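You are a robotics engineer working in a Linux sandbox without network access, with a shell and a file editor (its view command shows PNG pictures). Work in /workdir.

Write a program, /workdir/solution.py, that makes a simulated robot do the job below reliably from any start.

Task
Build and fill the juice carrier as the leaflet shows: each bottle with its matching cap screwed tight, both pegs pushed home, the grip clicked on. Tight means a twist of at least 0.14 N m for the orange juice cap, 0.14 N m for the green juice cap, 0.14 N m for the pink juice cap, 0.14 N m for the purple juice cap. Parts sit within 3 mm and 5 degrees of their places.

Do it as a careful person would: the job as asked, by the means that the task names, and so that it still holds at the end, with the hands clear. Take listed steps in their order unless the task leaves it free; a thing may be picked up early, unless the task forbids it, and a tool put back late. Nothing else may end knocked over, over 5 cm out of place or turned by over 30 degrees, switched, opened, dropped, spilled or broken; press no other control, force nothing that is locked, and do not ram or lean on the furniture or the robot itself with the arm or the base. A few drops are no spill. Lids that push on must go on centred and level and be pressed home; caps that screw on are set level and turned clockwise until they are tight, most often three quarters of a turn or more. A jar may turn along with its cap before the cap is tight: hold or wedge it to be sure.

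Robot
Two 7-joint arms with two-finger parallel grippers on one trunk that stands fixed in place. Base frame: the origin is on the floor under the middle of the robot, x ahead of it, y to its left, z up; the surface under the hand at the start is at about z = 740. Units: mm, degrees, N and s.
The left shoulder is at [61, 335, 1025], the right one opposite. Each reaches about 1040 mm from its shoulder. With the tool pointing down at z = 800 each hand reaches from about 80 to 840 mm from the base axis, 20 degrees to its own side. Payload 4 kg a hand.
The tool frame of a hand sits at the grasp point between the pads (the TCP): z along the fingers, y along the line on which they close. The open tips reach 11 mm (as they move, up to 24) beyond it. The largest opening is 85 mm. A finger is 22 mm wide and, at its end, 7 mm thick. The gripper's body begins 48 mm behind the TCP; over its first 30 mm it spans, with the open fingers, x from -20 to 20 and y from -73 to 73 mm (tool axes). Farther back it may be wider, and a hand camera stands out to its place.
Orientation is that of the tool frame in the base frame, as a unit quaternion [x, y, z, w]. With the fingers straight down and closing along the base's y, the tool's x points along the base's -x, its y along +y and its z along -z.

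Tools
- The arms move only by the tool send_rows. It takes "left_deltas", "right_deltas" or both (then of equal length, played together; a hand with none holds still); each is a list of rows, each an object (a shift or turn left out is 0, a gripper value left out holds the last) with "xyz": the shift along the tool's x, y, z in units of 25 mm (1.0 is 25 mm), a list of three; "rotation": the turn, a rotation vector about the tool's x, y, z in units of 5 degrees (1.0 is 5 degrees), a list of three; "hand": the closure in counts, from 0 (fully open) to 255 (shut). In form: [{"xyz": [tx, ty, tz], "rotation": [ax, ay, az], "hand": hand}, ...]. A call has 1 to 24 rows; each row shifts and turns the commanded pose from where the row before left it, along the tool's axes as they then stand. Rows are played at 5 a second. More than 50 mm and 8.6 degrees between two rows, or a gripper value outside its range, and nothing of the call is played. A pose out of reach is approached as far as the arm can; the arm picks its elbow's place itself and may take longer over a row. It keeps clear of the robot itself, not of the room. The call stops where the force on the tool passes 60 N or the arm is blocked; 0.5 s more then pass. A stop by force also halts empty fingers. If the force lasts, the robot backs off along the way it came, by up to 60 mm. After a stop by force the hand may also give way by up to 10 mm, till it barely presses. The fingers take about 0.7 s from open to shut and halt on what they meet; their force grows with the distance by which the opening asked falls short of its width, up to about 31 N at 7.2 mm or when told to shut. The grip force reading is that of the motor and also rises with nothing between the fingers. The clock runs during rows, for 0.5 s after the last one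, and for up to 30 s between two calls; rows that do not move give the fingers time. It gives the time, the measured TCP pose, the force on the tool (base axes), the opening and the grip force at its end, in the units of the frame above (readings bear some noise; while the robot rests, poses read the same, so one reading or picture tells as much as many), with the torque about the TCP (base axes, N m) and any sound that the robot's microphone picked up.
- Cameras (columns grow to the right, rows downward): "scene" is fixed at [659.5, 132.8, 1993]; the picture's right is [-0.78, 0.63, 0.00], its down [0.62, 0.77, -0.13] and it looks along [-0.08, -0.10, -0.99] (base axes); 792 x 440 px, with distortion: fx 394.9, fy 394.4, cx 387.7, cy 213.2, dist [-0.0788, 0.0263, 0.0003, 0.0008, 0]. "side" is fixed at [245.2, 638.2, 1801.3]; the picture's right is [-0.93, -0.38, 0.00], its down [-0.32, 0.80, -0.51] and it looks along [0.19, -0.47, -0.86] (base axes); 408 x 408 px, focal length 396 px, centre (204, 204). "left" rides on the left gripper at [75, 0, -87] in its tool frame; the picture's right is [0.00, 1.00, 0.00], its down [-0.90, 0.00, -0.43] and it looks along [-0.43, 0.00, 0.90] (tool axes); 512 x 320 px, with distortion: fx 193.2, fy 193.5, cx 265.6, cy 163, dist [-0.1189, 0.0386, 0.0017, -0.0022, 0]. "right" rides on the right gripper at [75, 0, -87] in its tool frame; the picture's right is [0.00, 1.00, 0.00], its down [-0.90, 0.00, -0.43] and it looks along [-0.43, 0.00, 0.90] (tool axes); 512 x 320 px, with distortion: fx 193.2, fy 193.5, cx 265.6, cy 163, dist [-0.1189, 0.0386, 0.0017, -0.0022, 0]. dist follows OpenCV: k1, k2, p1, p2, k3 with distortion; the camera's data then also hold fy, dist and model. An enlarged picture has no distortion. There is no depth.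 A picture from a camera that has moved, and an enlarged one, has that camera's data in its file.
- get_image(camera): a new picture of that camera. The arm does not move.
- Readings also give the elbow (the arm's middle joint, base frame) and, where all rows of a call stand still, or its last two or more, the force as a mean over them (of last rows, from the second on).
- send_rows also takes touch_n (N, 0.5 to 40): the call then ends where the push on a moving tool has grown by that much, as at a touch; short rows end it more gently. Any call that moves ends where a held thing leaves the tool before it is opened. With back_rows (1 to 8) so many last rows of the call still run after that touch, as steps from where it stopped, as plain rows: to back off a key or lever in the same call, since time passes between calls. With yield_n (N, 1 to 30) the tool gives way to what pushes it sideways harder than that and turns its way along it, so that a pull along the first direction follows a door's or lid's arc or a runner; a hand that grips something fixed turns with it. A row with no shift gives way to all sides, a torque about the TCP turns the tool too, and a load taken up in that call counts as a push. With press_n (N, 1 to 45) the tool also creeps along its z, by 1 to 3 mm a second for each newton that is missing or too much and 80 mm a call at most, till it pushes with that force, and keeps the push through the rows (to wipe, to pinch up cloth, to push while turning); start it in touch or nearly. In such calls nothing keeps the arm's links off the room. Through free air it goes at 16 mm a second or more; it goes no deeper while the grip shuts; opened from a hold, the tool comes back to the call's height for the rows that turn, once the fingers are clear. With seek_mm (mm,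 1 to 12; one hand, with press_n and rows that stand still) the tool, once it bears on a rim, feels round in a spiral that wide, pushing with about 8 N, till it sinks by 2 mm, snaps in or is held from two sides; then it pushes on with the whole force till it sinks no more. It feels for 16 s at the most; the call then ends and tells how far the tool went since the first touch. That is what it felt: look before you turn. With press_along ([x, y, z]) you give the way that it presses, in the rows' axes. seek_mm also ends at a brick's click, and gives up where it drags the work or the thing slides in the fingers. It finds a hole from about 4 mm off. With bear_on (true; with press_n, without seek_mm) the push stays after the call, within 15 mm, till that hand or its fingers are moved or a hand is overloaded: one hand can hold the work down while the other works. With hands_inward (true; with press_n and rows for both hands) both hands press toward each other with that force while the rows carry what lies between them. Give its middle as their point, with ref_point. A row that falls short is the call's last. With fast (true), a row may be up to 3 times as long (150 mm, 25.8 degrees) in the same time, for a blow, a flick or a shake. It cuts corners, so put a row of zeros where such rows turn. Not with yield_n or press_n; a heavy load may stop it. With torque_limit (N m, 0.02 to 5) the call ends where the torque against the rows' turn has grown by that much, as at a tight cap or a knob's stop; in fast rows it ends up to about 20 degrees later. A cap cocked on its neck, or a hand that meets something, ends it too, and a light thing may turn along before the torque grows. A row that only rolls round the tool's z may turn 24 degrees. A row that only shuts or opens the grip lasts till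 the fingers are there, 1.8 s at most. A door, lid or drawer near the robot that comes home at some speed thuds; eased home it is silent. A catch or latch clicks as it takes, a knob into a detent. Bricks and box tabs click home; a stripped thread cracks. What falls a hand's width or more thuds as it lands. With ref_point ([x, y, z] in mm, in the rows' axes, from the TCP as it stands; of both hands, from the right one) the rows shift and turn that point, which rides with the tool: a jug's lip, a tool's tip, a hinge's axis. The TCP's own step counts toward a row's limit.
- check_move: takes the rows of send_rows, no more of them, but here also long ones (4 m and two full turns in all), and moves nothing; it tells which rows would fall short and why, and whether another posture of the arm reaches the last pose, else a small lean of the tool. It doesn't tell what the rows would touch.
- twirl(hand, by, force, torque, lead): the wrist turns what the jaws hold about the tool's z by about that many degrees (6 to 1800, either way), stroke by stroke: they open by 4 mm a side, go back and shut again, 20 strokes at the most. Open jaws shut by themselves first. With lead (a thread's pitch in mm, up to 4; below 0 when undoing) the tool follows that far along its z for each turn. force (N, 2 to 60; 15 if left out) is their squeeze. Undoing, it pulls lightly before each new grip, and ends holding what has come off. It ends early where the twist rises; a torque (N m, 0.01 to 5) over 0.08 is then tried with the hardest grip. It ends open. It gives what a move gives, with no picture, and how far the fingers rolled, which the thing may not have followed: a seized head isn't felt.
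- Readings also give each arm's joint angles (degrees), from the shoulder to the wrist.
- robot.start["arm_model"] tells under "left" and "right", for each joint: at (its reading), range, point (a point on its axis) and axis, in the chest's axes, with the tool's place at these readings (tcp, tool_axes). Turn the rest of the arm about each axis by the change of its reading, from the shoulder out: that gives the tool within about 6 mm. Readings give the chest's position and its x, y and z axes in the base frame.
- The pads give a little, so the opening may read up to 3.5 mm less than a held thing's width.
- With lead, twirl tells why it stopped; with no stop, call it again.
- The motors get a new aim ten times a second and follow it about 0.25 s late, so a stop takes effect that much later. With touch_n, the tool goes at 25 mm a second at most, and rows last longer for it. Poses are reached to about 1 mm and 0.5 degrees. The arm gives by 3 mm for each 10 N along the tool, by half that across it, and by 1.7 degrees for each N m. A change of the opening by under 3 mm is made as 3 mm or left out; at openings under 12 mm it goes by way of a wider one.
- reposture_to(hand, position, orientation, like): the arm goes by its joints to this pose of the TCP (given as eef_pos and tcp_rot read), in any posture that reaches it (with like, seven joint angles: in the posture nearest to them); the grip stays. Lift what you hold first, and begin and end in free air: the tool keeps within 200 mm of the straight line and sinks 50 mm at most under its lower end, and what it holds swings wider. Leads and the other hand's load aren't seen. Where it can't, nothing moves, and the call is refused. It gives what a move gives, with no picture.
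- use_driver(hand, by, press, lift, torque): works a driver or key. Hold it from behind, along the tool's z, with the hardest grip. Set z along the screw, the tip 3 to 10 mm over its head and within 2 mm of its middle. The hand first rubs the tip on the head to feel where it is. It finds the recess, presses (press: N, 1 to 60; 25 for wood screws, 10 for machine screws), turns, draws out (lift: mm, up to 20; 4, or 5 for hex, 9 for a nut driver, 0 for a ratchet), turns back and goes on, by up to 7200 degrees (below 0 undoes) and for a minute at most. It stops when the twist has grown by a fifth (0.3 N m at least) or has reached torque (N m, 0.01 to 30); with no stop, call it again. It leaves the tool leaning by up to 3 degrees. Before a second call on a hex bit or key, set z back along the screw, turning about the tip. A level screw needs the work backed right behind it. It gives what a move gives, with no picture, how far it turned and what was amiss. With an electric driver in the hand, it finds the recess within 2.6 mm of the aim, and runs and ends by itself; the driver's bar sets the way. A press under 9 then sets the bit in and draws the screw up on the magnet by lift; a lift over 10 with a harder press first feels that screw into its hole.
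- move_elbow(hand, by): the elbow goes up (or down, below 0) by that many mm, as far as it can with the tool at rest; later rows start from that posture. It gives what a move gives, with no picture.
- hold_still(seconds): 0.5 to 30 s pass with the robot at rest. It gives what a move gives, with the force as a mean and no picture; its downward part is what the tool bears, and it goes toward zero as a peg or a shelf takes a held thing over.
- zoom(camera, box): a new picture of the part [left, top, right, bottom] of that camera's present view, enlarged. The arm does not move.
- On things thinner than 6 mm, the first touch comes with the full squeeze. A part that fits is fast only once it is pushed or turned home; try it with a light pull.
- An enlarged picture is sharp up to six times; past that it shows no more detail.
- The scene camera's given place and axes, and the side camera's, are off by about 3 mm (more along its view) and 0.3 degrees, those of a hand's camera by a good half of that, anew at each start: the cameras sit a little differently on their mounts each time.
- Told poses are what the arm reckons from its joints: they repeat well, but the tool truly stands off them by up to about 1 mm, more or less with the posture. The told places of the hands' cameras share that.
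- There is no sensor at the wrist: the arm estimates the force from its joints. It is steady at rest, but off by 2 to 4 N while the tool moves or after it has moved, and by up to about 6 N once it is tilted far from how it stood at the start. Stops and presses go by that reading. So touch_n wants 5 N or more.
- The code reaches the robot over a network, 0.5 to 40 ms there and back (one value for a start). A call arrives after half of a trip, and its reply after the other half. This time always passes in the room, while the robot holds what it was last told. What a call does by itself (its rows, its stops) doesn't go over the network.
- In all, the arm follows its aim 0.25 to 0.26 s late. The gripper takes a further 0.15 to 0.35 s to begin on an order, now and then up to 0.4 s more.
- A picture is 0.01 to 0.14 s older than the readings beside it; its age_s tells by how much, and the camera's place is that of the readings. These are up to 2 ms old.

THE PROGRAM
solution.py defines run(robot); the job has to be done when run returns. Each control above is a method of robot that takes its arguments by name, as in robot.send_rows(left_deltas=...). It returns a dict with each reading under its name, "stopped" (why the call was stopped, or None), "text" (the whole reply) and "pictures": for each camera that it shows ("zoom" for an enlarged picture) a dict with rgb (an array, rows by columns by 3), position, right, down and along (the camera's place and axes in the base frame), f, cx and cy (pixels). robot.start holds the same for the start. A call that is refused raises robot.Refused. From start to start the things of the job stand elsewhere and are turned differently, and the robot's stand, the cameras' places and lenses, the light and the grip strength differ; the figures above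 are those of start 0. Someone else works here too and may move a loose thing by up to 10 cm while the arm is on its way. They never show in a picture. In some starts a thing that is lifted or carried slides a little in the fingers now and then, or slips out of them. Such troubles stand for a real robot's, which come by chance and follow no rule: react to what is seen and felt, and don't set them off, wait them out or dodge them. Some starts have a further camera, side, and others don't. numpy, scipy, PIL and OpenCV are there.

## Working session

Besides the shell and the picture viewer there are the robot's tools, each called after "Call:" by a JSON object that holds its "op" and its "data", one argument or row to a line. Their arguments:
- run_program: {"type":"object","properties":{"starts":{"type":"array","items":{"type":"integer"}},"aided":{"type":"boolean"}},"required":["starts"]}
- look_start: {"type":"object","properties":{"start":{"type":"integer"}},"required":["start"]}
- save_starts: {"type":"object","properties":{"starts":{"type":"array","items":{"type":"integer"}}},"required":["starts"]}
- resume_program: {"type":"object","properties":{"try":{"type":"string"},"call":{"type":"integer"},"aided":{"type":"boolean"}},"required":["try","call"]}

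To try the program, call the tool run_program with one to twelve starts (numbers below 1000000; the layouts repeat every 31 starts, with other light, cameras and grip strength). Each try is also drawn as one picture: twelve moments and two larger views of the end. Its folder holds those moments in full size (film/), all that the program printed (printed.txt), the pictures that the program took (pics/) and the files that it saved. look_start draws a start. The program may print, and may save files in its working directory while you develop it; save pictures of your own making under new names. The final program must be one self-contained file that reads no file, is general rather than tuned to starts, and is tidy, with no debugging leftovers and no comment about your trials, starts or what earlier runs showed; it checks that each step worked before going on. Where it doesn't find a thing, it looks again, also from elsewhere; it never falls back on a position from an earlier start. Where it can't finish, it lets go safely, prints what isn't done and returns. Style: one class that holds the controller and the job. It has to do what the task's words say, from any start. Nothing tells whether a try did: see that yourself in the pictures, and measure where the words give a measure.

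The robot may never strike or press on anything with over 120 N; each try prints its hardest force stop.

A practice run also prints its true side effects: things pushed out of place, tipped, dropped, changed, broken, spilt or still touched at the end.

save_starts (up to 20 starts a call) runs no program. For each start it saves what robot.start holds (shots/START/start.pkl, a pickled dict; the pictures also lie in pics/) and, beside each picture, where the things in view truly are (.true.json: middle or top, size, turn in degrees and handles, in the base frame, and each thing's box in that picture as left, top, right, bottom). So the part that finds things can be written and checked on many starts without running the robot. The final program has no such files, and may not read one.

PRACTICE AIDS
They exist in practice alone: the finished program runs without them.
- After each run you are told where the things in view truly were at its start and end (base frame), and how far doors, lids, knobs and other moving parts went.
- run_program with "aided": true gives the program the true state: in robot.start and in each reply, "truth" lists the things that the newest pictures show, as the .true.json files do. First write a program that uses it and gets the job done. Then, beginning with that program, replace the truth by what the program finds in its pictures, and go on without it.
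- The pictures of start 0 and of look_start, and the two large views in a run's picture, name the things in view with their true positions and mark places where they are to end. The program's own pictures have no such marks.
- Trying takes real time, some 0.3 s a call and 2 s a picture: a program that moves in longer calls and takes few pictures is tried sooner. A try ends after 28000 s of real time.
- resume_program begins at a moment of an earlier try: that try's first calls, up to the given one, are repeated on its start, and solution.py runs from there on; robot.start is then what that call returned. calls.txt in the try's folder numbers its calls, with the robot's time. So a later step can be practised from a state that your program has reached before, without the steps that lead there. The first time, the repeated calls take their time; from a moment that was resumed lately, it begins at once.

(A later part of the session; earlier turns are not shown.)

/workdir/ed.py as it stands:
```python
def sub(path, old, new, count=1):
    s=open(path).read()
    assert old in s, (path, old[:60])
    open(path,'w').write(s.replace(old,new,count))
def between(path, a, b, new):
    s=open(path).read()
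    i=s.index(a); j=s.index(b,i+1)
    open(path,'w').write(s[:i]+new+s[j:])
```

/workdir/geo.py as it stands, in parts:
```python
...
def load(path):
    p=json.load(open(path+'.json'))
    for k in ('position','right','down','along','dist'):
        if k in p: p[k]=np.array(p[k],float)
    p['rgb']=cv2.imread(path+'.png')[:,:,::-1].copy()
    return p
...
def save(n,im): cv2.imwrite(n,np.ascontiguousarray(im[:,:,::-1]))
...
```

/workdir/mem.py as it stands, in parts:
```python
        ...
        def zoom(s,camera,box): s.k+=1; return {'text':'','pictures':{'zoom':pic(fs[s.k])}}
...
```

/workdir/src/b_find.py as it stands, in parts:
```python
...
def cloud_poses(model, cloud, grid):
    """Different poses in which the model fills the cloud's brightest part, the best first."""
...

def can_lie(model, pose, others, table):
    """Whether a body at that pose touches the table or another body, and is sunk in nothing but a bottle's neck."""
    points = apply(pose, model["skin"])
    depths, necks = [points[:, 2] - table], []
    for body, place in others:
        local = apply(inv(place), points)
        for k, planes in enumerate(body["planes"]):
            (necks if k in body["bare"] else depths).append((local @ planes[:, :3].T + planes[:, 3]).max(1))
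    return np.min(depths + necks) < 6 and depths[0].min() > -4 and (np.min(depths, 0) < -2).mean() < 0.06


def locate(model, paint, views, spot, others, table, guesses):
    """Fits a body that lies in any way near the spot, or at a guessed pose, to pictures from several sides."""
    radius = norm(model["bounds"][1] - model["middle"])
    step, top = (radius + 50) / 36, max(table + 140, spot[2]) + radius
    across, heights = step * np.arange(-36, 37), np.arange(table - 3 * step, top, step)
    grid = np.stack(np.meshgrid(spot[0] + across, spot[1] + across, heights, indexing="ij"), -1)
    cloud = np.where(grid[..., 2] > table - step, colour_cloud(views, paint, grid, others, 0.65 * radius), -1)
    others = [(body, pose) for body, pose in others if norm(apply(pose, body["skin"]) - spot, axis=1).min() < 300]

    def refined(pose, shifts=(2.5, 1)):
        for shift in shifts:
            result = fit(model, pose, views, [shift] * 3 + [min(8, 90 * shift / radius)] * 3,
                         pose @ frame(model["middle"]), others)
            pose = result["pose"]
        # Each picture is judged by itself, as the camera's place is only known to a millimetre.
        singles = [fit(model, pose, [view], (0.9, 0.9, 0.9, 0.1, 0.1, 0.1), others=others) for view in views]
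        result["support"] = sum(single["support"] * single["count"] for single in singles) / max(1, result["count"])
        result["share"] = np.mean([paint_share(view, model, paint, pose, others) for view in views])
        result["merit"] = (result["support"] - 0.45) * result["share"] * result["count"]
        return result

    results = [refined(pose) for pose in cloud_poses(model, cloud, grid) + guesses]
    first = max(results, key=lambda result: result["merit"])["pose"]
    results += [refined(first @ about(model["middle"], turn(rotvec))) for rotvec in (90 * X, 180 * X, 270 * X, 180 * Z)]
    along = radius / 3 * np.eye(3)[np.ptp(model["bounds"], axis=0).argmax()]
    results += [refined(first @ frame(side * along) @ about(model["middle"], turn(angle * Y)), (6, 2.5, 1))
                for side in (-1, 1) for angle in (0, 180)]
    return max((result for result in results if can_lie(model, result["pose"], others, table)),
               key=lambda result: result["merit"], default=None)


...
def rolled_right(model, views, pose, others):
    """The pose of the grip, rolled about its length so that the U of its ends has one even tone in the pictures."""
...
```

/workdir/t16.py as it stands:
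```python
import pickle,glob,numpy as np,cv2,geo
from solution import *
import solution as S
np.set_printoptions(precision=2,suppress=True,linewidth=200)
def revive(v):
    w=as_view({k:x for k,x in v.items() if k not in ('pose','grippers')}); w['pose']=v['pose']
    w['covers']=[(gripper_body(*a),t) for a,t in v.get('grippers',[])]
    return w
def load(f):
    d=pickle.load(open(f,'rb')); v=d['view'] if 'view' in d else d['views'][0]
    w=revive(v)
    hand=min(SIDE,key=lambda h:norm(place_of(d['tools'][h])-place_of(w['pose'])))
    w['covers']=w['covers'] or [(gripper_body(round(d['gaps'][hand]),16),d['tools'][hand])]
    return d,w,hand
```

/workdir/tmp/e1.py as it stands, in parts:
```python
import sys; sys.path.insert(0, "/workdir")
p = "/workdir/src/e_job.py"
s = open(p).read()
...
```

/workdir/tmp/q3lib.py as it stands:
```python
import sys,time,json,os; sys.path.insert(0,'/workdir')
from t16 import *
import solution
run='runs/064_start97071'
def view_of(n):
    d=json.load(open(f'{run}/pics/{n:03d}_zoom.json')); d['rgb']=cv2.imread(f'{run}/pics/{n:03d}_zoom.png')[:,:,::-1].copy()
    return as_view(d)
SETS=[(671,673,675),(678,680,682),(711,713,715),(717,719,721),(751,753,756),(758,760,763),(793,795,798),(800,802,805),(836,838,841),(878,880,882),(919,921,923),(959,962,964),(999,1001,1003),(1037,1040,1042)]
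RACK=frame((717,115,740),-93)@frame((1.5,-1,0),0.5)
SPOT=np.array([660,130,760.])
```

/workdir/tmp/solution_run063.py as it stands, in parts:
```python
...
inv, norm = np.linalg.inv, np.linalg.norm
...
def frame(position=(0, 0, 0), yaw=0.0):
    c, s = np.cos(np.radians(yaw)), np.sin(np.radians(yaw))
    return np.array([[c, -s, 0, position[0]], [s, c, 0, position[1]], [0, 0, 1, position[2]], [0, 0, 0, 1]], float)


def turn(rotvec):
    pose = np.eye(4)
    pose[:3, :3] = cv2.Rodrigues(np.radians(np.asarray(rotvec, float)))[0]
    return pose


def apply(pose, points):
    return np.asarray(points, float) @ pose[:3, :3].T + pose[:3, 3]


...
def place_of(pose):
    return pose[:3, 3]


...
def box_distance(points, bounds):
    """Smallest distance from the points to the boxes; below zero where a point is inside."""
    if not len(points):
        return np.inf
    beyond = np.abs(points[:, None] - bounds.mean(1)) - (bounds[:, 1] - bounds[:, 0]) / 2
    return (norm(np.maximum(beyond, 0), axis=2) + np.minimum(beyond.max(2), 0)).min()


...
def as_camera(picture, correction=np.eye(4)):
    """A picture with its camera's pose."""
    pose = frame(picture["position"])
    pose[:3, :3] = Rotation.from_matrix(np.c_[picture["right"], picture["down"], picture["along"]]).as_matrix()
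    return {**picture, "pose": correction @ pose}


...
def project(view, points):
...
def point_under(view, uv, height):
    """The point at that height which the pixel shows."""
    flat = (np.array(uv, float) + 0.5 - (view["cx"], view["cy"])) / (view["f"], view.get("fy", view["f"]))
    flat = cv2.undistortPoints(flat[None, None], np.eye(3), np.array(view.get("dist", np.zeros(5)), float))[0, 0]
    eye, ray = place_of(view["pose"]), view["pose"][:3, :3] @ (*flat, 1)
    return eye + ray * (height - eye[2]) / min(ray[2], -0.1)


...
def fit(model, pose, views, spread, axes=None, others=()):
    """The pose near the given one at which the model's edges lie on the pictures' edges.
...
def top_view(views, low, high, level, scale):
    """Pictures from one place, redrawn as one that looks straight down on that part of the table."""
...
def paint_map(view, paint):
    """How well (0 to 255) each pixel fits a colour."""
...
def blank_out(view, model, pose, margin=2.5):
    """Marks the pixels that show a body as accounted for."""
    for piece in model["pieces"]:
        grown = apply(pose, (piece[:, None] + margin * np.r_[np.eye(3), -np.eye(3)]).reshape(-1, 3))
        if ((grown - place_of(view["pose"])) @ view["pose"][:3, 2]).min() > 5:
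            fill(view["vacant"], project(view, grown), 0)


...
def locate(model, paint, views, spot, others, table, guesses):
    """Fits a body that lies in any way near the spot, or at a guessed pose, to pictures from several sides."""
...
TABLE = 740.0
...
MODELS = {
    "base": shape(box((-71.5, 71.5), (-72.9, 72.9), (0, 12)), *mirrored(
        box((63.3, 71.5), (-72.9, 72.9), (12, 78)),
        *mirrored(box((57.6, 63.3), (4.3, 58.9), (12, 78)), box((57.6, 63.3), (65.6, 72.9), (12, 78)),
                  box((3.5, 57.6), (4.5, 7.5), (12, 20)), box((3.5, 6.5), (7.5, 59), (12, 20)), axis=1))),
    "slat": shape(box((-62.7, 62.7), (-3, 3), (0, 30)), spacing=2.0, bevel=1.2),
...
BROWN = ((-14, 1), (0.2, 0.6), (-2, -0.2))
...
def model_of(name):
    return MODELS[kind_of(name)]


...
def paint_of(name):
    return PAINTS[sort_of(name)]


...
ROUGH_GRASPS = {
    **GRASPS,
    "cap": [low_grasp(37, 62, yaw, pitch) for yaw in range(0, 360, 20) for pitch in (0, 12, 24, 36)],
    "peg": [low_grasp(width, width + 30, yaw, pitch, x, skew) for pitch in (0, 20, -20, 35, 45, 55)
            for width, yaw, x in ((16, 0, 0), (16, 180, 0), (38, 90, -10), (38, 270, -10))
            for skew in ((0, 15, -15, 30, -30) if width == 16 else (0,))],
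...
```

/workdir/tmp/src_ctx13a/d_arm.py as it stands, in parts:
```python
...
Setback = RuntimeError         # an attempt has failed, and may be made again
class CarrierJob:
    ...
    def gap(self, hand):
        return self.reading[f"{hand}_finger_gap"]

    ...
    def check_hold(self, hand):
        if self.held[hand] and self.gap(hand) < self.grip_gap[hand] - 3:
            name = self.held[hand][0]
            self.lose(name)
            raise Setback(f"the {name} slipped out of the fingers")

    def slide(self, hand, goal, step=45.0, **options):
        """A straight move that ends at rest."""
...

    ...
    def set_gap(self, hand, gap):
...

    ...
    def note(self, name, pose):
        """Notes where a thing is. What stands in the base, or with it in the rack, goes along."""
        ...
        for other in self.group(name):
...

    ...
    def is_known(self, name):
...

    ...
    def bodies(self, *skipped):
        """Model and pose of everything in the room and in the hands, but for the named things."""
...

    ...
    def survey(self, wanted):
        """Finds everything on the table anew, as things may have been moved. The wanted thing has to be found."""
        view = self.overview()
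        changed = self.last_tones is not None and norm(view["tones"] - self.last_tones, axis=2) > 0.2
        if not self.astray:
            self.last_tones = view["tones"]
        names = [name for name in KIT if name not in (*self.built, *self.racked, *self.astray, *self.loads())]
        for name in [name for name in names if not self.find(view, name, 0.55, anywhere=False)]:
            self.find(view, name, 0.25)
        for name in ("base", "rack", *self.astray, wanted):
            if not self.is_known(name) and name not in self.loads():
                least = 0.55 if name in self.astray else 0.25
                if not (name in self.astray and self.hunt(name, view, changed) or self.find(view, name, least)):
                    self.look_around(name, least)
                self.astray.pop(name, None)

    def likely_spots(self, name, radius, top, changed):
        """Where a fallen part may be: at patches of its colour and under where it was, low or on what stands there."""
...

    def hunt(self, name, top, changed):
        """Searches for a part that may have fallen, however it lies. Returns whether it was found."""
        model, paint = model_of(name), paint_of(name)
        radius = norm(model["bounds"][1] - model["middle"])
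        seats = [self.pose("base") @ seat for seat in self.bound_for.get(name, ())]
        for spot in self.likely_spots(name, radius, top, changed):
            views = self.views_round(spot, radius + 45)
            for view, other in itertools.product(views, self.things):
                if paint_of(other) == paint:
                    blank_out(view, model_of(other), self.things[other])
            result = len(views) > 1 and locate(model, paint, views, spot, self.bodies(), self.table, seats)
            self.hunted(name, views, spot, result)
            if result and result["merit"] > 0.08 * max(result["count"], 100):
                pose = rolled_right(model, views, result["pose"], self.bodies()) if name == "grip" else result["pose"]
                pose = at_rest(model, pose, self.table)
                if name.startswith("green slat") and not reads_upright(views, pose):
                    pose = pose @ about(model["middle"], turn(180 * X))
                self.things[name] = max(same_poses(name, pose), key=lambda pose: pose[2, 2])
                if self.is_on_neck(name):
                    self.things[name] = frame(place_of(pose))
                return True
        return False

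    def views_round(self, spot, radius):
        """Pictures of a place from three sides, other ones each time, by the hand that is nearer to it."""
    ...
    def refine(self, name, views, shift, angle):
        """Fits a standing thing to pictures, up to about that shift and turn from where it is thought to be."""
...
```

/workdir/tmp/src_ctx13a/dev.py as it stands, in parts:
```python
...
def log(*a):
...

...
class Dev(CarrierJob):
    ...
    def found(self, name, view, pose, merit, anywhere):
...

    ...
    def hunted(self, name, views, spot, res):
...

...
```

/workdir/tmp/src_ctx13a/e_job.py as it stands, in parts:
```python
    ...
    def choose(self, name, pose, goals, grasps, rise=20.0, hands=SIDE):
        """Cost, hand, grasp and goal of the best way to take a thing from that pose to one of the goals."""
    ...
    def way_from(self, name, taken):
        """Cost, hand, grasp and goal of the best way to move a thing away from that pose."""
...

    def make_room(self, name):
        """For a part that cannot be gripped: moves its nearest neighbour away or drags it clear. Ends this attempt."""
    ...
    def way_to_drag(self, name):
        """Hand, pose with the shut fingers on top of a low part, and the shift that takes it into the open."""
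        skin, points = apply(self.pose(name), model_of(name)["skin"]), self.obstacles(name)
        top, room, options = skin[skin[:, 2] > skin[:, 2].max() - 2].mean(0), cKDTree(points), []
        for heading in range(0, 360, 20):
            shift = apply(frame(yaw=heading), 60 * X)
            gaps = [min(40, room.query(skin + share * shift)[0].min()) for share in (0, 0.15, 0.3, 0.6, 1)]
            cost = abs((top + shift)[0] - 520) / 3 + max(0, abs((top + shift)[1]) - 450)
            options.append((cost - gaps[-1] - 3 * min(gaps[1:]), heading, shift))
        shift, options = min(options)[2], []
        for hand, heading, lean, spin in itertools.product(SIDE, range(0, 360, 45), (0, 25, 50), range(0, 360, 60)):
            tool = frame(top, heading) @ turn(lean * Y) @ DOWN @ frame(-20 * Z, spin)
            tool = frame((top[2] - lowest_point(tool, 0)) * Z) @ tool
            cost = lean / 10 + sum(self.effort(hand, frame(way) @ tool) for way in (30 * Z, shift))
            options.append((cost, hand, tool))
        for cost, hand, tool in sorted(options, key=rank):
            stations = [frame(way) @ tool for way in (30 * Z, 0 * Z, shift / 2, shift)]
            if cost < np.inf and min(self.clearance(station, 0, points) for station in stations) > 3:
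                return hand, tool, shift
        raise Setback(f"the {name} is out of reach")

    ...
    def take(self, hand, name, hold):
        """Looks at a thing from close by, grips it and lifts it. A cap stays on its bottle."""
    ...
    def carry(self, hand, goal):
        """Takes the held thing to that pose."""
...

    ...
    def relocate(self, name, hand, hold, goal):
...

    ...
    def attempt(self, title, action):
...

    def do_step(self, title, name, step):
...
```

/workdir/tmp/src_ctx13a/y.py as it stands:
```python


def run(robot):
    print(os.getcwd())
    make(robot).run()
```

```bash
cd /workdir && ls runs/064_start97071/pics | grep -E "^6[0-6].*png" | tr '\n' ' '; cat >> tmp/q3lib.py <<'EOF'
def cam(f):
    d=json.load(open(f)); d['rgb']=cv2.imread(f[:-4]+'png')[:,:,::-1].copy(); return as_camera(d)
def top_at(n):
    num=lambda f:int(f.split('/')[-1].split('_')[0])
    whole=cam(max((f for f in glob.glob(f'{run}/pics/*scene.json') if num(f)<=n),key=num)); tiles={}
    for f in sorted(glob.glob(f'{run}/pics/*zoom.json'),key=num):
        d=json.load(open(f))
        if num(f)<=n and d['position'][2]>1400: tiles[round(d['cx']),round(d['cy']),tuple(np.round(d['along'],2))]=f
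    return top_view([whole,*map(cam,tiles.values())],(200,-800),(1250,800),TABLE,1.25)
EOF
cat > tmp/q5.py <<'EOF'
from q3lib import *
a,b=top_at(653),top_at(669)
d=norm(a['tones']-b['tones'],axis=2); u,v=project(b,np.array([657,150,771.])).astype(int)
crop=lambda im: cv2.resize(im[v-100:v+100,u-100:u+100],None,fx=2,fy=2,interpolation=cv2.INTER_NEAREST)
g=lambda x: np.dstack([np.clip(x,0,255).astype(np.uint8)]*3)
geo.save('tmp/a.png',np.hstack([crop(b['rgb']),crop(g(d*600)),crop(g((d>0.2)*255)),crop(g(paint_map(b,BROWN)))]))
EOF
rm tmp/a.png; python3 tmp/q5.py
```

```text
605_scene.png 606_zoom.png 607_zoom.png 608_zoom.png 609_zoom.png 611_zoom.png 621_zoom.png 622_zoom.png 625_zoom.png 649_scene.png 650_zoom.png 651_zoom.png 652_zoom.png 655_zoom.png 664_scene.png 665_zoom.png 666_zoom.png 667_zoom.png 668_zoom.png 
```

View /workdir/tmp/a.png

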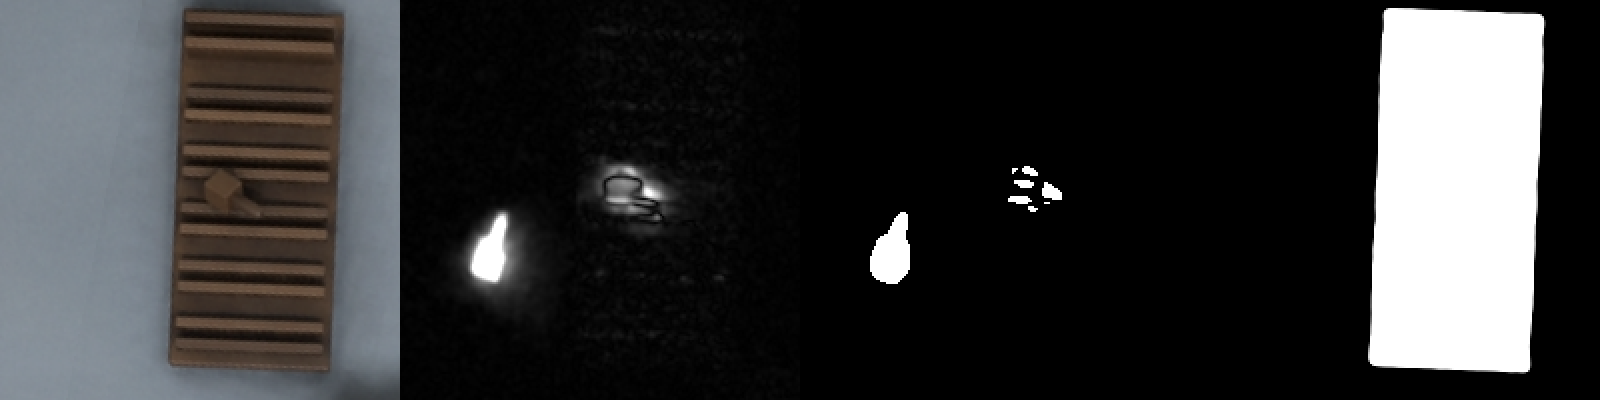

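```bash
cd /workdir && cat > tmp/q6.py <<'EOF'
import os
os.environ['OMP_NUM_THREADS']='1'; os.environ['OPENBLAS_NUM_THREADS']='1'
from q3lib import *
from multiprocessing import Pool
m=MODELS['peg']; others=[(MODELS['rack'],RACK)]
def one(a):
    ns,spot=a
    cv2.setNumThreads(1)
    views=[view_of(n) for n in ns]; t=time.time()
    for v in views: blank_out(v,*others[0])
    spot=np.array(spot,float)
    G=[frame(spot,yaw)@turn(roll*X)@frame(-m['middle']) for yaw,roll in itertools.product(range(0,360,30),(0,30,60))]
    r=locate(m,BROWN,views,spot,others,TABLE,G)
    return f"{ns} {spot} {time.time()-t:.0f}s "+(f"{r['support']:.2f}/{r['count']} col {r['share']:.2f} M {r['merit']/r['count']:.2f} {apply(r['pose'],m['middle']).round()} {r['pose'][:3,0].round(1)}" if r else '')
a,b=top_at(653),top_at(669)
ch=(norm(a['tones']-b['tones'],axis=2)/0.08-1).clip(0,1)
mass=cv2.GaussianBlur(paint_map(b,BROWN)*ch/255,(0,0),22/4); print(mass.max(), point_under(b,cv2.minMaxLoc(mass)[3],760))
with Pool(2) as p:
    for s in p.imap(one,[(ns,s) for s in ((662,124,767),(690,100,767)) for ns in SETS[:10]]): print(s)
EOF
python3 tmp/q6.py
```

```text
0.75185287 [668.03 136.49 760.  ]
Still running in the background as job /tmp/bash_jobs.1000/dafbf2384315 (pid 13818).
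```

```bash
cd /workdir && ps aux --sort=-%cpu | head -4 | cut -c1-150; kill -- -$(cat /tmp/bash_jobs.1000/dafbf2384315/pid); sed -i 's/^from q3lib import \*/from q3lib import *\ncv2.setNumThreads(0)/; s/(662,124,767),(690,100,767)/(667,135,767),(700,95,767)/' tmp/q6.py; timeout 400 python3 tmp/q6.py
```

```text
USER       PID %CPU %MEM    VSZ   RSS TTY      STAT START   TIME COMMAND
root         1  0.6  0.3  66644 14556 ?        S<Ll Jan03   6:46 /process_api --firecracker-init --addr 0.0.0.0:2024 --max-ws-buffer-size 32768 --bloc
root      9841  0.4  0.0      0     0 ?        I    Jan03   1:24 [kdamond.0]
0.75185287 [668.03 136.49 760.  ]
(671, 673, 675) [667. 135. 767.] 10s 0.61/305 col 0.30 M 0.05 [668. 144. 765.] [-0.5 -0.8  0.3]
(678, 680, 682) [667. 135. 767.] 10s 0.66/290 col 0.30 M 0.06 [657. 127. 770.] [ 0.6  0.8 -0.3]
(711, 713, 715) [667. 135. 767.] 12s 0.47/276 col 0.29 M 0.01 [683. 130. 764.] [ 0.1  1.  -0. ]
(717, 719, 721) [667. 135. 767.] 10s 0.67/248 col 0.32 M 0.07 [658. 129. 770.] [ 0.5  0.8 -0.3]
(751, 753, 756) [667. 135. 767.] 12s 0.45/259 col 0.30 M 0.00 [631.  96. 761.] [ 0.  1. -0.]
(758, 760, 763) [667. 135. 767.] 12s 0.53/285 col 0.30 M 0.02 [670. 131. 764.] [-0.7  0.6  0.4]
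(793, 795, 798) [667. 135. 767.] 13s 0.72/316 col 0.28 M 0.08 [657. 128. 770.] [ 0.6  0.8 -0.3]
(800, 802, 805) [667. 135. 767.] 13s 0.46/306 col 0.30 M 0.00 [665. 131. 767.] [ 0.4  0.9 -0.2]
(836, 838, 841) [667. 135. 767.] 12s 0.66/294 col 0.30 M 0.06 [657. 128. 770.] [ 0.5  0.8 -0.3]
(878, 880, 882) [667. 135. 767.] 13s 0.69/342 col 0.30 M 0.07 [657. 128. 771.] [ 0.6  0.8 -0.3]
(671, 673, 675) [700.  95. 767.] 12s 0.46/313 col 0.30 M 0.00 [697. 143. 765.] [-0.1 -1.   0. ]
(678, 680, 682) [700.  95. 767.] 11s 0.64/255 col 0.29 M 0.06 [668. 143. 764.] [-0.6 -0.8  0.3]
(711, 713, 715) [700.  95. 767.] 11s 0.45/330 col 0.30 M -0.00 [689. 123. 768.] [-0.  1.  0.]
(717, 719, 721) [700.  95. 767.] 10s 0.49/244 col 0.29 M 0.01 [701.  88. 761.] [0. 1. 0.]
(751, 753, 756) [700.  95. 767.] 10s 0.46/331 col 0.30 M 0.00 [685.  98. 770.] [0. 1. 0.]
(758, 760, 763) [700.  95. 767.] 11s 0.53/267 col 0.29 M 0.02 [687.  91. 760.] [0. 1. 0.]
(793, 795, 798) [700.  95. 767.] 11s 0.43/258 col 0.18 M -0.00 [698.  95. 762.] [-0.1 -1.  -0. ]
(800, 802, 805) [700.  95. 767.] 11s 0.52/266 col 0.29 M 0.02 [686.  91. 760.] [0. 1. 0.]
(836, 838, 841) [700.  95. 767.] 11s 0.65/294 col 0.30 M 0.06 [657. 128. 770.] [ 0.5  0.8 -0.3]
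(878, 880, 882) [700.  95. 767.] 11s 0.58/285 col 0.30 M 0.04 [671. 130. 764.] [-0.7  0.6  0.3]
```

```bash
cd /workdir && python3 - <<'EOF'
from ed import *
p='src/b_find.py'
sub(p,'''    results = [refined(pose) for pose in cloud_poses(model, cloud, grid) + guesses]
''','''    results = [refined(pose) for pose in cloud_poses(model, cloud, grid) + guesses]
    results += [refined(pose, 7) for pose in guesses]
''')
sub(p,'''    def refined(pose, shifts=(2.5, 1)):
        for shift in shifts:
            result = fit(model, pose, views, [shift] * 3 + [min(8, 90 * shift / radius)] * 3,''','''    def refined(pose, *rough):
        for shift in (*rough, 2.5, 1):
            result = fit(model, pose, views, [shift] * 3 + [min(5.5 + shift, 90 * shift / radius)] * 3,''')
sub(p,"turn(angle * Y)), (6, 2.5, 1))","turn(angle * Y)), 6)")
EOF
./build.sh dev.py y.py; timeout 500 python3 tmp/q6.py
```

```text
ok 0.7
0.75185287 [668.03 136.49 760.  ]
(671, 673, 675) [667. 135. 767.] 20s 0.64/323 col 0.30 M 0.06 [657. 127. 770.] [ 0.6  0.8 -0.2]
(678, 680, 682) [667. 135. 767.] 21s 0.71/298 col 0.30 M 0.08 [657. 127. 770.] [ 0.6  0.8 -0.3]
(711, 713, 715) [667. 135. 767.] 17s 0.63/316 col 0.30 M 0.05 [657. 128. 770.] [ 0.6  0.8 -0.2]
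(717, 719, 721) [667. 135. 767.] 15s 0.63/266 col 0.32 M 0.06 [657. 128. 770.] [ 0.6  0.8 -0.3]
(751, 753, 756) [667. 135. 767.] 17s 0.53/259 col 0.30 M 0.02 [671. 129. 762.] [-0.7  0.6  0.4]
(758, 760, 763) [667. 135. 767.] 17s 0.68/321 col 0.30 M 0.07 [658. 129. 772.] [ 0.6  0.8 -0.3]
(793, 795, 798) [667. 135. 767.] 19s 0.72/316 col 0.28 M 0.08 [657. 128. 770.] [ 0.6  0.8 -0.3]
(800, 802, 805) [667. 135. 767.] 20s 0.69/324 col 0.30 M 0.07 [658. 128. 772.] [ 0.5  0.8 -0.3]
(836, 838, 841) [667. 135. 767.] 23s 0.67/294 col 0.30 M 0.06 [657. 128. 770.] [ 0.5  0.8 -0.3]
(878, 880, 882) [667. 135. 767.] 22s 0.69/342 col 0.30 M 0.07 [657. 128. 771.] [ 0.6  0.8 -0.3]
(671, 673, 675) [700.  95. 767.] 17s 0.46/313 col 0.30 M 0.00 [697. 143. 765.] [-0.1 -1.   0. ]
(678, 680, 682) [700.  95. 767.] 17s 0.47/253 col 0.30 M 0.01 [669. 141. 763.] [-0.6 -0.7  0.4]
(711, 713, 715) [700.  95. 767.] 18s 0.52/324 col 0.30 M 0.02 [687.  96. 769.] [0. 1. 0.]
(717, 719, 721) [700.  95. 767.] 18s 0.48/247 col 0.29 M 0.01 [701.  88. 760.] [0. 1. 0.]
(751, 753, 756) [700.  95. 767.] 19s 0.47/331 col 0.30 M 0.00 [685.  98. 770.] [0. 1. 0.]
(758, 760, 763) [700.  95. 767.] 19s 0.54/269 col 0.29 M 0.03 [687.  91. 761.] [0. 1. 0.]
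(793, 795, 798) [700.  95. 767.] 19s 0.43/293 col 0.19 M -0.00 [694. 109. 765.] [-0.1 -1.   0. ]
(800, 802, 805) [700.  95. 767.] 19s 0.55/266 col 0.29 M 0.03 [686.  90. 760.] [0. 1. 0.]
(836, 838, 841) [700.  95. 767.] 20s 0.61/312 col 0.30 M 0.05 [657. 128. 771.] [ 0.5  0.8 -0.3]
(878, 880, 882) [700.  95. 767.] 19s 0.58/285 col 0.30 M 0.04 [671. 130. 764.] [-0.7  0.6  0.3]
```

```bash
cd /workdir && python3 - <<'EOF'
from ed import *
p='src/d_arm.py'
sub(p,'''norm(view["tones"] - self.last_tones, axis=2) > 0.2
''','''(norm(view["tones"] - self.last_tones, axis=2) / 0.09 - 1).clip(0, 1)
''')
between(p,'''    def hunt(self, name, top, changed):''','''                pose = rolled_right(''','''    def poses_on_rack(self, name, spot, views):
        """The ways in which a part that has the rack's colour, and so does not stand out, may lie on it at that spot."""
        if paint_of(name) != paint_of("rack") or not self.is_known("rack") or box_distance(
                apply(inv(self.pose("rack")), [spot]), MODELS["rack"]["bounds"][None]) > 12:
            return []
        result = self.refine("rack", views, 2, 1)
        if result["support"] > 0.45:
            self.note("rack", result["pose"])
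        return [frame((*spot[:2], self.table + 27), yaw) @ turn(roll * X) @ frame(-model_of(name)["middle"])
                for yaw in range(0, 360, 30) for roll in (0, 30, 60)]

    def hunt(self, name, top, changed):
        """Searches for a part that may have fallen, however it lies. Returns whether it was found."""
        model, paint = model_of(name), paint_of(name)
        radius = norm(model["bounds"][1] - model["middle"])
        seats = [self.pose("base") @ seat for seat in self.bound_for.get(name, ())]
        for spot in self.likely_spots(name, radius, top, changed):
            views = self.views_round(spot, radius + 45)
            if len(views) < 2:
                continue
            perched = self.poses_on_rack(name, spot, views)
            for view, other in itertools.product(views, self.things):
                if paint_of(other) == paint:
                    blank_out(view, model_of(other), self.things[other])
            result = locate(model, paint, views, spot, self.bodies(), self.table, seats + perched)
            self.hunted(name, views, spot, result)
            if result and result["merit"] > (0.045 if perched else 0.08) * max(result["count"], 100):
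''')
p='src/b_find.py'
between(p,'def can_lie(','def locate(','''def depths_in(points, bodies):
    """How far each point is inside the bodies (below zero: outside): in their bare pieces, and in the other ones."""
    depths = np.full((2, len(points)), -np.inf)
    for model, pose in bodies:
        local = apply(inv(pose), points)
        for k, planes in enumerate(model["planes"]):
            row = depths[int(k not in model["bare"])]
            np.maximum(row, -(local @ planes[:, :3].T + planes[:, 3]).max(1), out=row)
    return depths


def can_lie(model, pose, others, table):
    """Whether a body at that pose touches the table or another body, and is sunk in nothing but a bottle's neck."""
    points = apply(pose, model["skin"])
    (necks, solids), under = depths_in(points, others), table - points[:, 2]
    return np.max([necks, solids, under]) > -6 and under.max() < 4 and (np.maximum(solids, under) > 2).mean() < 0.06


''')
p='src/e_job.py'
sub(p,'''        for heading in range(0, 360, 20):
            shift = apply(frame(yaw=heading), 60 * X)
            gaps = [min(40, room.query(skin + share * shift)[0].min()) for share in (0, 0.15, 0.3, 0.6, 1)]
            cost = abs((top + shift)[0] - 520) / 3 + max(0, abs((top + shift)[1]) - 450)
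            options.append((cost - gaps[-1] - 3 * min(gaps[1:]), heading, shift))
''','''        for heading in range(0, 360, 10):
            shift = apply(frame(yaw=heading), 60 * X)
            track = [skin + share * shift for share in (0.15, 0.3, 0.45, 0.6, 0.8, 1)]
            gaps = [min(40, room.query(station)[0].min()) for station in track]
            cost = abs((top + shift)[0] - 520) / 3 + max(0, abs((top + shift)[1]) - 450)
            cost += 1500 * (depths_in(np.vstack(track) + Z, self.bodies(name)).max(0) > 0).mean()
            options.append((cost - gaps[-1] - 3 * min(gaps), heading, shift))
''')
EOF
cat > src/z6.py <<'EOF'


class Racker(Dev):
    """Builds without bottles, then drops a peg on the empty rack again and again."""
    trials = 0

    def steps(self):
        return [s for s in super().steps() if s[1].split()[-1] not in ("bottle", "cap", "grip") and s[0] != "pressing the pegs"]

    def fit_peg(self, name):
        rng = np.random.default_rng(int(os.getcwd().split("start")[-1]) + self.trials)
        if self.trials >= 5:
            return super().fit_peg(name)
        spot = place_of(self.pose("rack") @ frame((rng.uniform(-40, 40), rng.uniform(-145, 45), rng.uniform(48, 70))))
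        goals = [frame(spot, yaw) for yaw in rng.uniform(0, 360, 8)]
        cost, hand, hold, goal = self.choose(name, self.pose(name), goals, ROUGH_GRASPS["peg"])
        if cost == np.inf:
            if self.way_from(name, self.pose("rack"))[0] < np.inf:
                self.relocate(name, *self.way_from(name, self.pose("rack"))[1:]); self.trials += 0
                raise Setback("moved")
            self.make_room(name)
        self.take(hand, name, hold)
        self.carry(hand, goal)
        self.trials += 1
        log("## DROP", self.trials, (inv(self.pose("rack")) @ goal)[:3, 3].round(), "clock", self.reading["clock"])
        self.set_gap(hand, self.gap(hand) + 12)
        self.slide(hand, self.aim[hand] @ frame(-20 * Z), 10)
        self.set_gap(hand, 0)
        self.check_hold(hand)

    def run(self):
        setbacks = []
        while self.steps():
            title, name, step = self.steps()[0]
            if not self.attempt(title, lambda: self.do_step(title, name, step)):
                setbacks.append((title, self.trials))
                recovered = any(self.attempt("drawing back", self.recover) for _ in range(3))
                if not recovered or setbacks.count(setbacks[-1]) > 6:
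                    break
            if "peg 1" in self.built: break
        print("trials", self.trials, "built", "peg 1" in self.built)


def run(robot):
    Racker(robot).run()
EOF
./build.sh dev.py z6.py; sed -n 1,175p src/dev.py | grep -n "def \|class " ; cat dg.sh
```

```text
ok 0.9
9:def true_pose(t):
12:def log(*a):
15:def slim(view):
18:class Dev(CarrierJob):
22:    def call(self, control, **a):
36:    def set_gap(self, hand, gap):
40:    def lower(self, hand, goal, *a, **k):
45:    def squeeze(self, hand, home):
50:    def take(self, hand, name, hold, *a):
54:    def watch(self, *a):
59:    def calibrate(self, hand):
64:    def overview(self):
73:    def found(self, name, view, pose, merit, anywhere):
79:    def survey(self, name):
86:    def tell(self):
97:    def picture(self, camera, *a, **k):
103:    def draw(self, name, views, res):
117:    def dump(self, **k):
121:    def hunted(self, name, views, spot, res):
126:    def seen(self, name, views, res):
139:    def state(self):
146:    def mark(self, label):
151:    def attempt(self, title, action):
154:        def loud():
165:def make(robot):
#!/bin/bash
# dg.sh run 'from regex' 'to regex': compact part of a log
awk -v a="$2" -v b="$3" '$0 ~ b && on && $0 !~ a {exit} $0 ~ a {on=1} on {print}' runs/$1/log.txt | grep -vE 'calibrate1|press \[|^  File|^    [ ~a-z]|^Traceback|^$' | sed -E 's/(top\([0-9]+\)):.*/\1/; s/; the commanded pose.*//; s/ col -1.00//; s/ real [0-9]+ cpu [0-9]+//; s/ cpu [0-9]+//; s/  +/ /g; s/([0-9]\.[0-9]{3})e\+02/\1e2/g' | cut -c1-${4:-170}
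```

Call:
{"op": "run_program", "data": {
  "starts": [97071,91331,92479,94775,99367,101663]
}}

```text
start 97071: the program ran to its end; ended at 1495 s after 570 calls; force stops 0; side effects: none; picture: runs/065_start97071/film.png
truly, at the start (base frame, mm): carrier base middle [757.0, -130.0, 779.0], turned 157.0 degrees; plain slat middle [612.0, 120.0, 767.0], turned -93.0 degrees; green slat middle [577.0, 122.0, 767.0], turned -93.0 degrees; plain slat middle [682.0, 117.0, 767.0], turned -93.0 degrees; green slat middle [647.0, 119.0, 767.0], turned -93.0 degrees; cross divider middle [717.0, 115.0, 782.0], turned -93.0 degrees; handle board middle [757.0, 113.0, 844.0], turned -93.0 degrees; locking peg middle [634.0, 219.0, 748.0], turned 162.0 degrees; locking peg middle [760.0, 395.0, 748.0], turned 131.0 degrees; mango juice bottle middle [458.0, -14.0, 799.0], turned 175.0 degrees; lime juice bottle middle [591.0, -312.0, 799.0], turned -85.0 degrees; guava juice bottle middle [603.0, -594.0, 799.0], turned 29.0 degrees; grape juice bottle middle [597.0, -205.0, 799.0], turned 133.0 degrees; orange juice cap middle [663.0, -480.0, 747.0], turned 47.0 degrees; green juice cap middle [755.0, -402.0, 747.0], turned -101.0 degrees; pink juice cap middle [687.0, -296.0, 747.0], turned 63.0 degrees
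truly, at the end (base frame, mm): carrier base middle [440.0, 4.0, 779.0], turned 106.0 degrees; plain slat middle [380.0, -14.0, 767.0], turned -74.0 degrees; green slat middle [381.0, -13.0, 797.0], turned -74.0 degrees; plain slat middle [500.0, 21.0, 767.0], turned -74.0 degrees; green slat middle [500.0, 21.0, 797.0], turned -74.0 degrees; cross divider middle [440.0, 4.0, 782.0], turned 16.0 degrees; handle board middle [440.0, 4.0, 844.0], turned -74.0 degrees; locking peg middle [725.0, 144.0, 768.0], turned 176.0 degrees; locking peg middle [630.0, 131.0, 765.0], turned -94.0 degrees; mango juice bottle middle [330.0, 224.0, 799.0], turned -179.0 degrees; lime juice bottle middle [591.0, -312.0, 799.0], turned -85.0 degrees; guava juice bottle middle [603.0, -594.0, 799.0], turned 29.0 degrees; grape juice bottle middle [597.0, -205.0, 799.0], turned 133.0 degrees; orange juice cap middle [663.0, -480.0, 747.0], turned 47.0 degrees; green juice cap middle [755.0, -402.0, 747.0], turned -101.0 degrees; pink juice cap middle [687.0, -296.0, 747.0], turned 63.0 degrees
peg 1: the peg 1 slipped out of the fingers
peg 1: the fingers missed the peg 2
peg 1: there was no room to grip the peg 1
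peg 1: the peg 1 slipped out of the fingers
peg 1: the peg 1 slipped out of the fingers
peg 1: the peg 1 slipped out of the fingers
peg 1: the peg 1 slipped out of the fingers
peg 1: there was no room to grip the peg 1
peg 1: there was no room to grip the peg 1
peg 1: there was no room to grip the peg 1
peg 1: there was no room to grip the peg 1
peg 1: there was no room to grip the peg 1
peg 1: there was no room to grip the peg 1
trials 5 built False

start 91331: the program ran to its end; ended at 1893 s after 666 calls; force stops 0; side effects: none; picture: runs/065_start91331/film.png
truly, at the start (base frame, mm): carrier base middle [501.0, -41.0, 779.0], turned 159.0 degrees; plain slat middle [474.0, 150.0, 767.0], turned -79.0 degrees; green slat middle [440.0, 143.0, 767.0], turned -79.0 degrees; plain slat middle [543.0, 164.0, 767.0], turned -79.0 degrees; green slat middle [508.0, 157.0, 767.0], turned -79.0 degrees; cross divider middle [577.0, 170.0, 782.0], turned -79.0 degrees; handle board middle [616.0, 178.0, 844.0], turned -79.0 degrees; locking peg middle [950.0, 103.0, 748.0], turned 117.0 degrees; locking peg middle [467.0, 387.0, 748.0], turned -143.0 degrees; mango juice bottle middle [747.0, 16.0, 799.0], turned -136.0 degrees; lime juice bottle middle [703.0, -139.0, 799.0], turned -31.0 degrees; guava juice bottle middle [430.0, -208.0, 799.0], turned -136.0 degrees; grape juice bottle middle [571.0, -205.0, 799.0], turned -117.0 degrees; orange juice cap middle [646.0, -244.0, 747.0], turned -27.0 degrees; green juice cap middle [438.0, -341.0, 747.0], turned -110.0 degrees; pink juice cap middle [661.0, -469.0, 747.0], turned 122.0 degrees
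truly, at the end (base frame, mm): carrier base middle [459.0, -38.0, 779.0], turned -75.0 degrees; plain slat middle [519.0, -22.0, 767.0], turned -75.0 degrees; green slat middle [519.0, -22.0, 797.0], turned -75.0 degrees; plain slat middle [399.0, -54.0, 767.0], turned -75.0 degrees; green slat middle [399.0, -54.0, 797.0], turned -75.0 degrees; cross divider middle [459.0, -38.0, 782.0], turned -165.0 degrees; handle board middle [458.0, -38.0, 844.0], turned -75.0 degrees; locking peg middle [950.0, 103.0, 748.0], turned 117.0 degrees; locking peg middle [557.0, 184.0, 765.0], turned 102.0 degrees; mango juice bottle middle [747.0, 16.0, 799.0], turned -136.0 degrees; lime juice bottle middle [703.0, -139.0, 799.0], turned -31.0 degrees; guava juice bottle middle [430.0, -208.0, 799.0], turned -136.0 degrees; grape juice bottle middle [571.0, -205.0, 799.0], turned -117.0 degrees; orange juice cap middle [646.0, -244.0, 747.0], turned -27.0 degrees; green juice cap middle [438.0, -341.0, 747.0], turned -110.0 degrees; pink juice cap middle [661.0, -469.0, 747.0], turned 122.0 degrees
peg 1: the peg 1 slipped out of the fingers
peg 1: the peg 1 is nowhere to be seen
peg 1: the peg 1 is nowhere to be seen
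peg 1: the peg 1 is nowhere to be seen
peg 1: the peg 1 is nowhere to be seen
peg 1: the peg 1 slipped out of the fingers
peg 1: the peg 1 slipped out of the fingers
peg 1: the peg 1 slipped out of the fingers
peg 1: there was no room to grip the peg 1
peg 1: there was no room to grip the peg 1
peg 1: there was no room to grip the peg 1
peg 1: there was no room to grip the peg 1
peg 1: there was no room to grip the peg 1
peg 1: there was no room to grip the peg 1
trials 4 built False

start 92479: the program ran to its end; ended at 973 s after 449 calls; force stops 0; side effects: none; picture: runs/065_start92479/film.png
truly, at the start (base frame, mm): carrier base middle [518.0, -21.0, 779.0], turned -121.0 degrees; plain slat middle [588.0, 221.0, 767.0], turned -120.0 degrees; green slat middle [557.0, 239.0, 767.0], turned -120.0 degrees; plain slat middle [648.0, 186.0, 767.0], turned -120.0 degrees; green slat middle [618.0, 204.0, 767.0], turned -120.0 degrees; cross divider middle [679.0, 169.0, 782.0], turned -120.0 degrees; handle board middle [713.0, 149.0, 844.0], turned -120.0 degrees; locking peg middle [865.0, 305.0, 748.0], turned -74.0 degrees; locking peg middle [758.0, 391.0, 748.0], turned -158.0 degrees; mango juice bottle middle [709.0, 10.0, 799.0], turned 35.0 degrees; lime juice bottle middle [699.0, -143.0, 799.0], turned 48.0 degrees; guava juice bottle middle [427.0, -188.0, 799.0], turned -56.0 degrees; grape juice bottle middle [571.0, -362.0, 799.0], turned -7.0 degrees; orange juice cap middle [783.0, -334.0, 747.0], turned 58.0 degrees; green juice cap middle [821.0, -409.0, 747.0], turned -172.0 degrees; pink juice cap middle [762.0, -265.0, 747.0], turned 173.0 degrees
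truly, at the end (base frame, mm): carrier base middle [442.0, 3.0, 779.0], turned -75.0 degrees; plain slat middle [382.0, -13.0, 767.0], turned 105.0 degrees; green slat middle [382.0, -14.0, 797.0], turned 105.0 degrees; plain slat middle [502.0, 20.0, 767.0], turned 105.0 degrees; green slat middle [502.0, 20.0, 797.0], turned 105.0 degrees; cross divider middle [442.0, 3.0, 782.0], turned -165.0 degrees; handle board middle [443.0, 3.0, 844.0], turned -75.0 degrees; locking peg middle [461.0, -65.0, 799.0], turned -75.0 degrees; locking peg middle [758.0, 391.0, 748.0], turned -158.0 degrees; mango juice bottle middle [709.0, 10.0, 799.0], turned 35.0 degrees; lime juice bottle middle [699.0, -143.0, 799.0], turned 48.0 degrees; guava juice bottle middle [427.0, -188.0, 799.0], turned -56.0 degrees; grape juice bottle middle [571.0, -362.0, 799.0], turned -7.0 degrees; orange juice cap middle [783.0, -334.0, 747.0], turned 58.0 degrees; green juice cap middle [821.0, -409.0, 747.0], turned -172.0 degrees; pink juice cap middle [762.0, -265.0, 747.0], turned 173.0 degrees
peg 1: the peg 1 slipped out of the fingers
peg 1: the peg 1 slipped out of the fingers
peg 1: the peg 1 slipped out of the fingers
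peg 1: the peg 1 slipped out of the fingers
peg 1: the peg 1 slipped out of the fingers
trials 5 built True

start 94775: the program ran to its end; ended at 1426 s after 507 calls; force stops 0; side effects: none; picture: runs/065_start94775/film.png
truly, at the start (base frame, mm): carrier base middle [509.0, -55.0, 779.0], turned 8.0 degrees; plain slat middle [592.0, 173.0, 767.0], turned -83.0 degrees; green slat middle [557.0, 169.0, 767.0], turned -83.0 degrees; plain slat middle [661.0, 182.0, 767.0], turned -83.0 degrees; green slat middle [626.0, 178.0, 767.0], turned -83.0 degrees; cross divider middle [696.0, 187.0, 782.0], turned -83.0 degrees; handle board middle [735.0, 192.0, 844.0], turned -83.0 degrees; locking peg middle [587.0, 338.0, 748.0], turned -10.0 degrees; locking peg middle [672.0, 299.0, 748.0], turned 112.0 degrees; mango juice bottle middle [647.0, -37.0, 799.0], turned -155.0 degrees; lime juice bottle middle [477.0, -401.0, 799.0], turned -109.0 degrees; guava juice bottle middle [729.0, -478.0, 799.0], turned 46.0 degrees; grape juice bottle middle [682.0, -300.0, 799.0], turned -74.0 degrees; orange juice cap middle [683.0, -368.0, 747.0], turned 98.0 degrees; green juice cap middle [474.0, -227.0, 747.0], turned -125.0 degrees; pink juice cap middle [447.0, -565.0, 747.0], turned -55.0 degrees
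truly, at the end (base frame, mm): carrier base middle [441.0, -18.0, 779.0], turned 105.0 degrees; plain slat middle [380.0, -34.0, 767.0], turned -75.0 degrees; green slat middle [381.0, -34.0, 797.0], turned -75.0 degrees; plain slat middle [501.0, -2.0, 767.0], turned -75.0 degrees; green slat middle [501.0, -2.0, 797.0], turned -75.0 degrees; cross divider middle [441.0, -18.0, 782.0], turned 15.0 degrees; handle board middle [440.0, -18.0, 844.0], turned -75.0 degrees; locking peg middle [587.0, 338.0, 748.0], turned -10.0 degrees; locking peg middle [642.0, 187.0, 771.0], turned 89.0 degrees; mango juice bottle middle [647.0, -37.0, 799.0], turned -155.0 degrees; lime juice bottle middle [477.0, -401.0, 799.0], turned -109.0 degrees; guava juice bottle middle [729.0, -478.0, 799.0], turned 46.0 degrees; grape juice bottle middle [682.0, -300.0, 799.0], turned -74.0 degrees; orange juice cap middle [683.0, -368.0, 747.0], turned 98.0 degrees; green juice cap middle [474.0, -227.0, 747.0], turned -125.0 degrees; pink juice cap middle [447.0, -565.0, 747.0], turned -55.0 degrees
peg 1: the peg 1 slipped out of the fingers
peg 1: the peg 1 is nowhere to be seen
peg 1: the peg 1 is nowhere to be seen
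peg 1: the peg 1 is nowhere to be seen
peg 1: the peg 1 is nowhere to be seen
peg 1: the peg 1 is nowhere to be seen
peg 1: the peg 1 is nowhere to be seen
trials 1 built False

start 99367: the program ran to its end; ended at 2018 s after 645 calls; force stops 0; side effects: none; picture: runs/065_start99367/film.png
truly, at the start (base frame, mm): carrier base middle [534.0, 6.0, 779.0], turned 103.0 degrees; plain slat middle [614.0, 188.0, 767.0], turned -90.0 degrees; green slat middle [579.0, 188.0, 767.0], turned -90.0 degrees; plain slat middle [684.0, 188.0, 767.0], turned -90.0 degrees; green slat middle [649.0, 188.0, 767.0], turned -90.0 degrees; cross divider middle [719.0, 187.0, 782.0], turned -90.0 degrees; handle board middle [759.0, 187.0, 844.0], turned -90.0 degrees; locking peg middle [771.0, 295.0, 748.0], turned -125.0 degrees; locking peg middle [472.0, 145.0, 748.0], turned 134.0 degrees; mango juice bottle middle [760.0, -433.0, 799.0], turned 98.0 degrees; lime juice bottle middle [522.0, -137.0, 799.0], turned -19.0 degrees; guava juice bottle middle [619.0, -512.0, 799.0], turned 55.0 degrees; grape juice bottle middle [641.0, -142.0, 799.0], turned -167.0 degrees; orange juice cap middle [414.0, -309.0, 747.0], turned -173.0 degrees; green juice cap middle [656.0, -279.0, 747.0], turned 76.0 degrees; pink juice cap middle [576.0, -261.0, 747.0], turned 146.0 degrees
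truly, at the end (base frame, mm): carrier base middle [438.0, 2.0, 779.0], turned 105.0 degrees; plain slat middle [378.0, -15.0, 767.0], turned -75.0 degrees; green slat middle [378.0, -15.0, 797.0], turned -75.0 degrees; plain slat middle [498.0, 18.0, 767.0], turned -75.0 degrees; green slat middle [498.0, 18.0, 797.0], turned -75.0 degrees; cross divider middle [438.0, 2.0, 782.0], turned 15.0 degrees; handle board middle [438.0, 1.0, 844.0], turned -75.0 degrees; locking peg middle [771.0, 295.0, 748.0], turned -125.0 degrees; locking peg middle [741.0, 209.0, 771.0], turned -118.0 degrees; mango juice bottle middle [760.0, -433.0, 799.0], turned 98.0 degrees; lime juice bottle middle [522.0, -137.0, 799.0], turned -19.0 degrees; guava juice bottle middle [619.0, -512.0, 799.0], turned 55.0 degrees; grape juice bottle middle [641.0, -142.0, 799.0], turned -167.0 degrees; orange juice cap middle [414.0, -309.0, 747.0], turned -173.0 degrees; green juice cap middle [656.0, -279.0, 747.0], turned 76.0 degrees; pink juice cap middle [576.0, -261.0, 747.0], turned 146.0 degrees
peg 1: the peg 1 slipped out of the fingers
peg 1: the peg 1 slipped out of the fingers
peg 1: the peg 1 slipped out of the fingers
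peg 1: the peg 1 is nowhere to be seen
peg 1: the peg 1 is nowhere to be seen
peg 1: the peg 1 is nowhere to be seen
peg 1: the peg 1 is nowhere to be seen
peg 1: the peg 1 is nowhere to be seen
peg 1: the peg 1 is nowhere to be seen
trials 3 built False

start 101663: the program ran to its end; ended at 1347 s after 489 calls; force stops 0; side effects: none; picture: runs/065_start101663/film.png
truly, at the start (base frame, mm): carrier base middle [497.0, 28.0, 779.0], turned -27.0 degrees; plain slat middle [578.0, 271.0, 767.0], turned -71.0 degrees; green slat middle [545.0, 260.0, 767.0], turned -71.0 degrees; plain slat middle [644.0, 294.0, 767.0], turned -71.0 degrees; green slat middle [611.0, 282.0, 767.0], turned -71.0 degrees; cross divider middle [677.0, 305.0, 782.0], turned -71.0 degrees; handle board middle [715.0, 318.0, 844.0], turned -71.0 degrees; locking peg middle [818.0, 261.0, 748.0], turned -80.0 degrees; locking peg middle [438.0, 209.0, 748.0], turned 86.0 degrees; mango juice bottle middle [530.0, -147.0, 799.0], turned 150.0 degrees; lime juice bottle middle [701.0, -65.0, 799.0], turned -17.0 degrees; guava juice bottle middle [724.0, 117.0, 799.0], turned -107.0 degrees; grape juice bottle middle [548.0, -263.0, 799.0], turned 178.0 degrees; orange juice cap middle [449.0, -350.0, 747.0], turned -117.0 degrees; green juice cap middle [553.0, -349.0, 747.0], turned 32.0 degrees; pink juice cap middle [739.0, -202.0, 747.0], turned 149.0 degrees
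truly, at the end (base frame, mm): carrier base middle [437.0, 2.0, 779.0], turned 106.0 degrees; plain slat middle [497.0, 18.0, 767.0], turned -74.0 degrees; green slat middle [497.0, 18.0, 797.0], turned -74.0 degrees; plain slat middle [377.0, -15.0, 767.0], turned -74.0 degrees; green slat middle [378.0, -15.0, 797.0], turned -74.0 degrees; cross divider middle [437.0, 2.0, 782.0], turned 16.0 degrees; handle board middle [437.0, 2.0, 844.0], turned -74.0 degrees; locking peg middle [725.0, 270.0, 760.0], turned 114.0 degrees; locking peg middle [438.0, 209.0, 748.0], turned 86.0 degrees; mango juice bottle middle [530.0, -147.0, 799.0], turned 150.0 degrees; lime juice bottle middle [701.0, -65.0, 799.0], turned -17.0 degrees; guava juice bottle middle [724.0, 117.0, 799.0], turned -107.0 degrees; grape juice bottle middle [548.0, -263.0, 799.0], turned 178.0 degrees; orange juice cap middle [449.0, -350.0, 747.0], turned -117.0 degrees; green juice cap middle [553.0, -349.0, 747.0], turned 32.0 degrees; pink juice cap middle [739.0, -202.0, 747.0], turned 149.0 degrees
peg 1: the peg 1 slipped out of the fingers
peg 1: the fingers met something beside the peg 1
peg 1: the fingers met something beside the peg 1
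peg 1: the fingers missed the peg 1
peg 1: the peg 1 is nowhere to be seen
peg 1: the peg 1 is nowhere to be seen
peg 1: the fingers missed the peg 1
trials 1 built False
```

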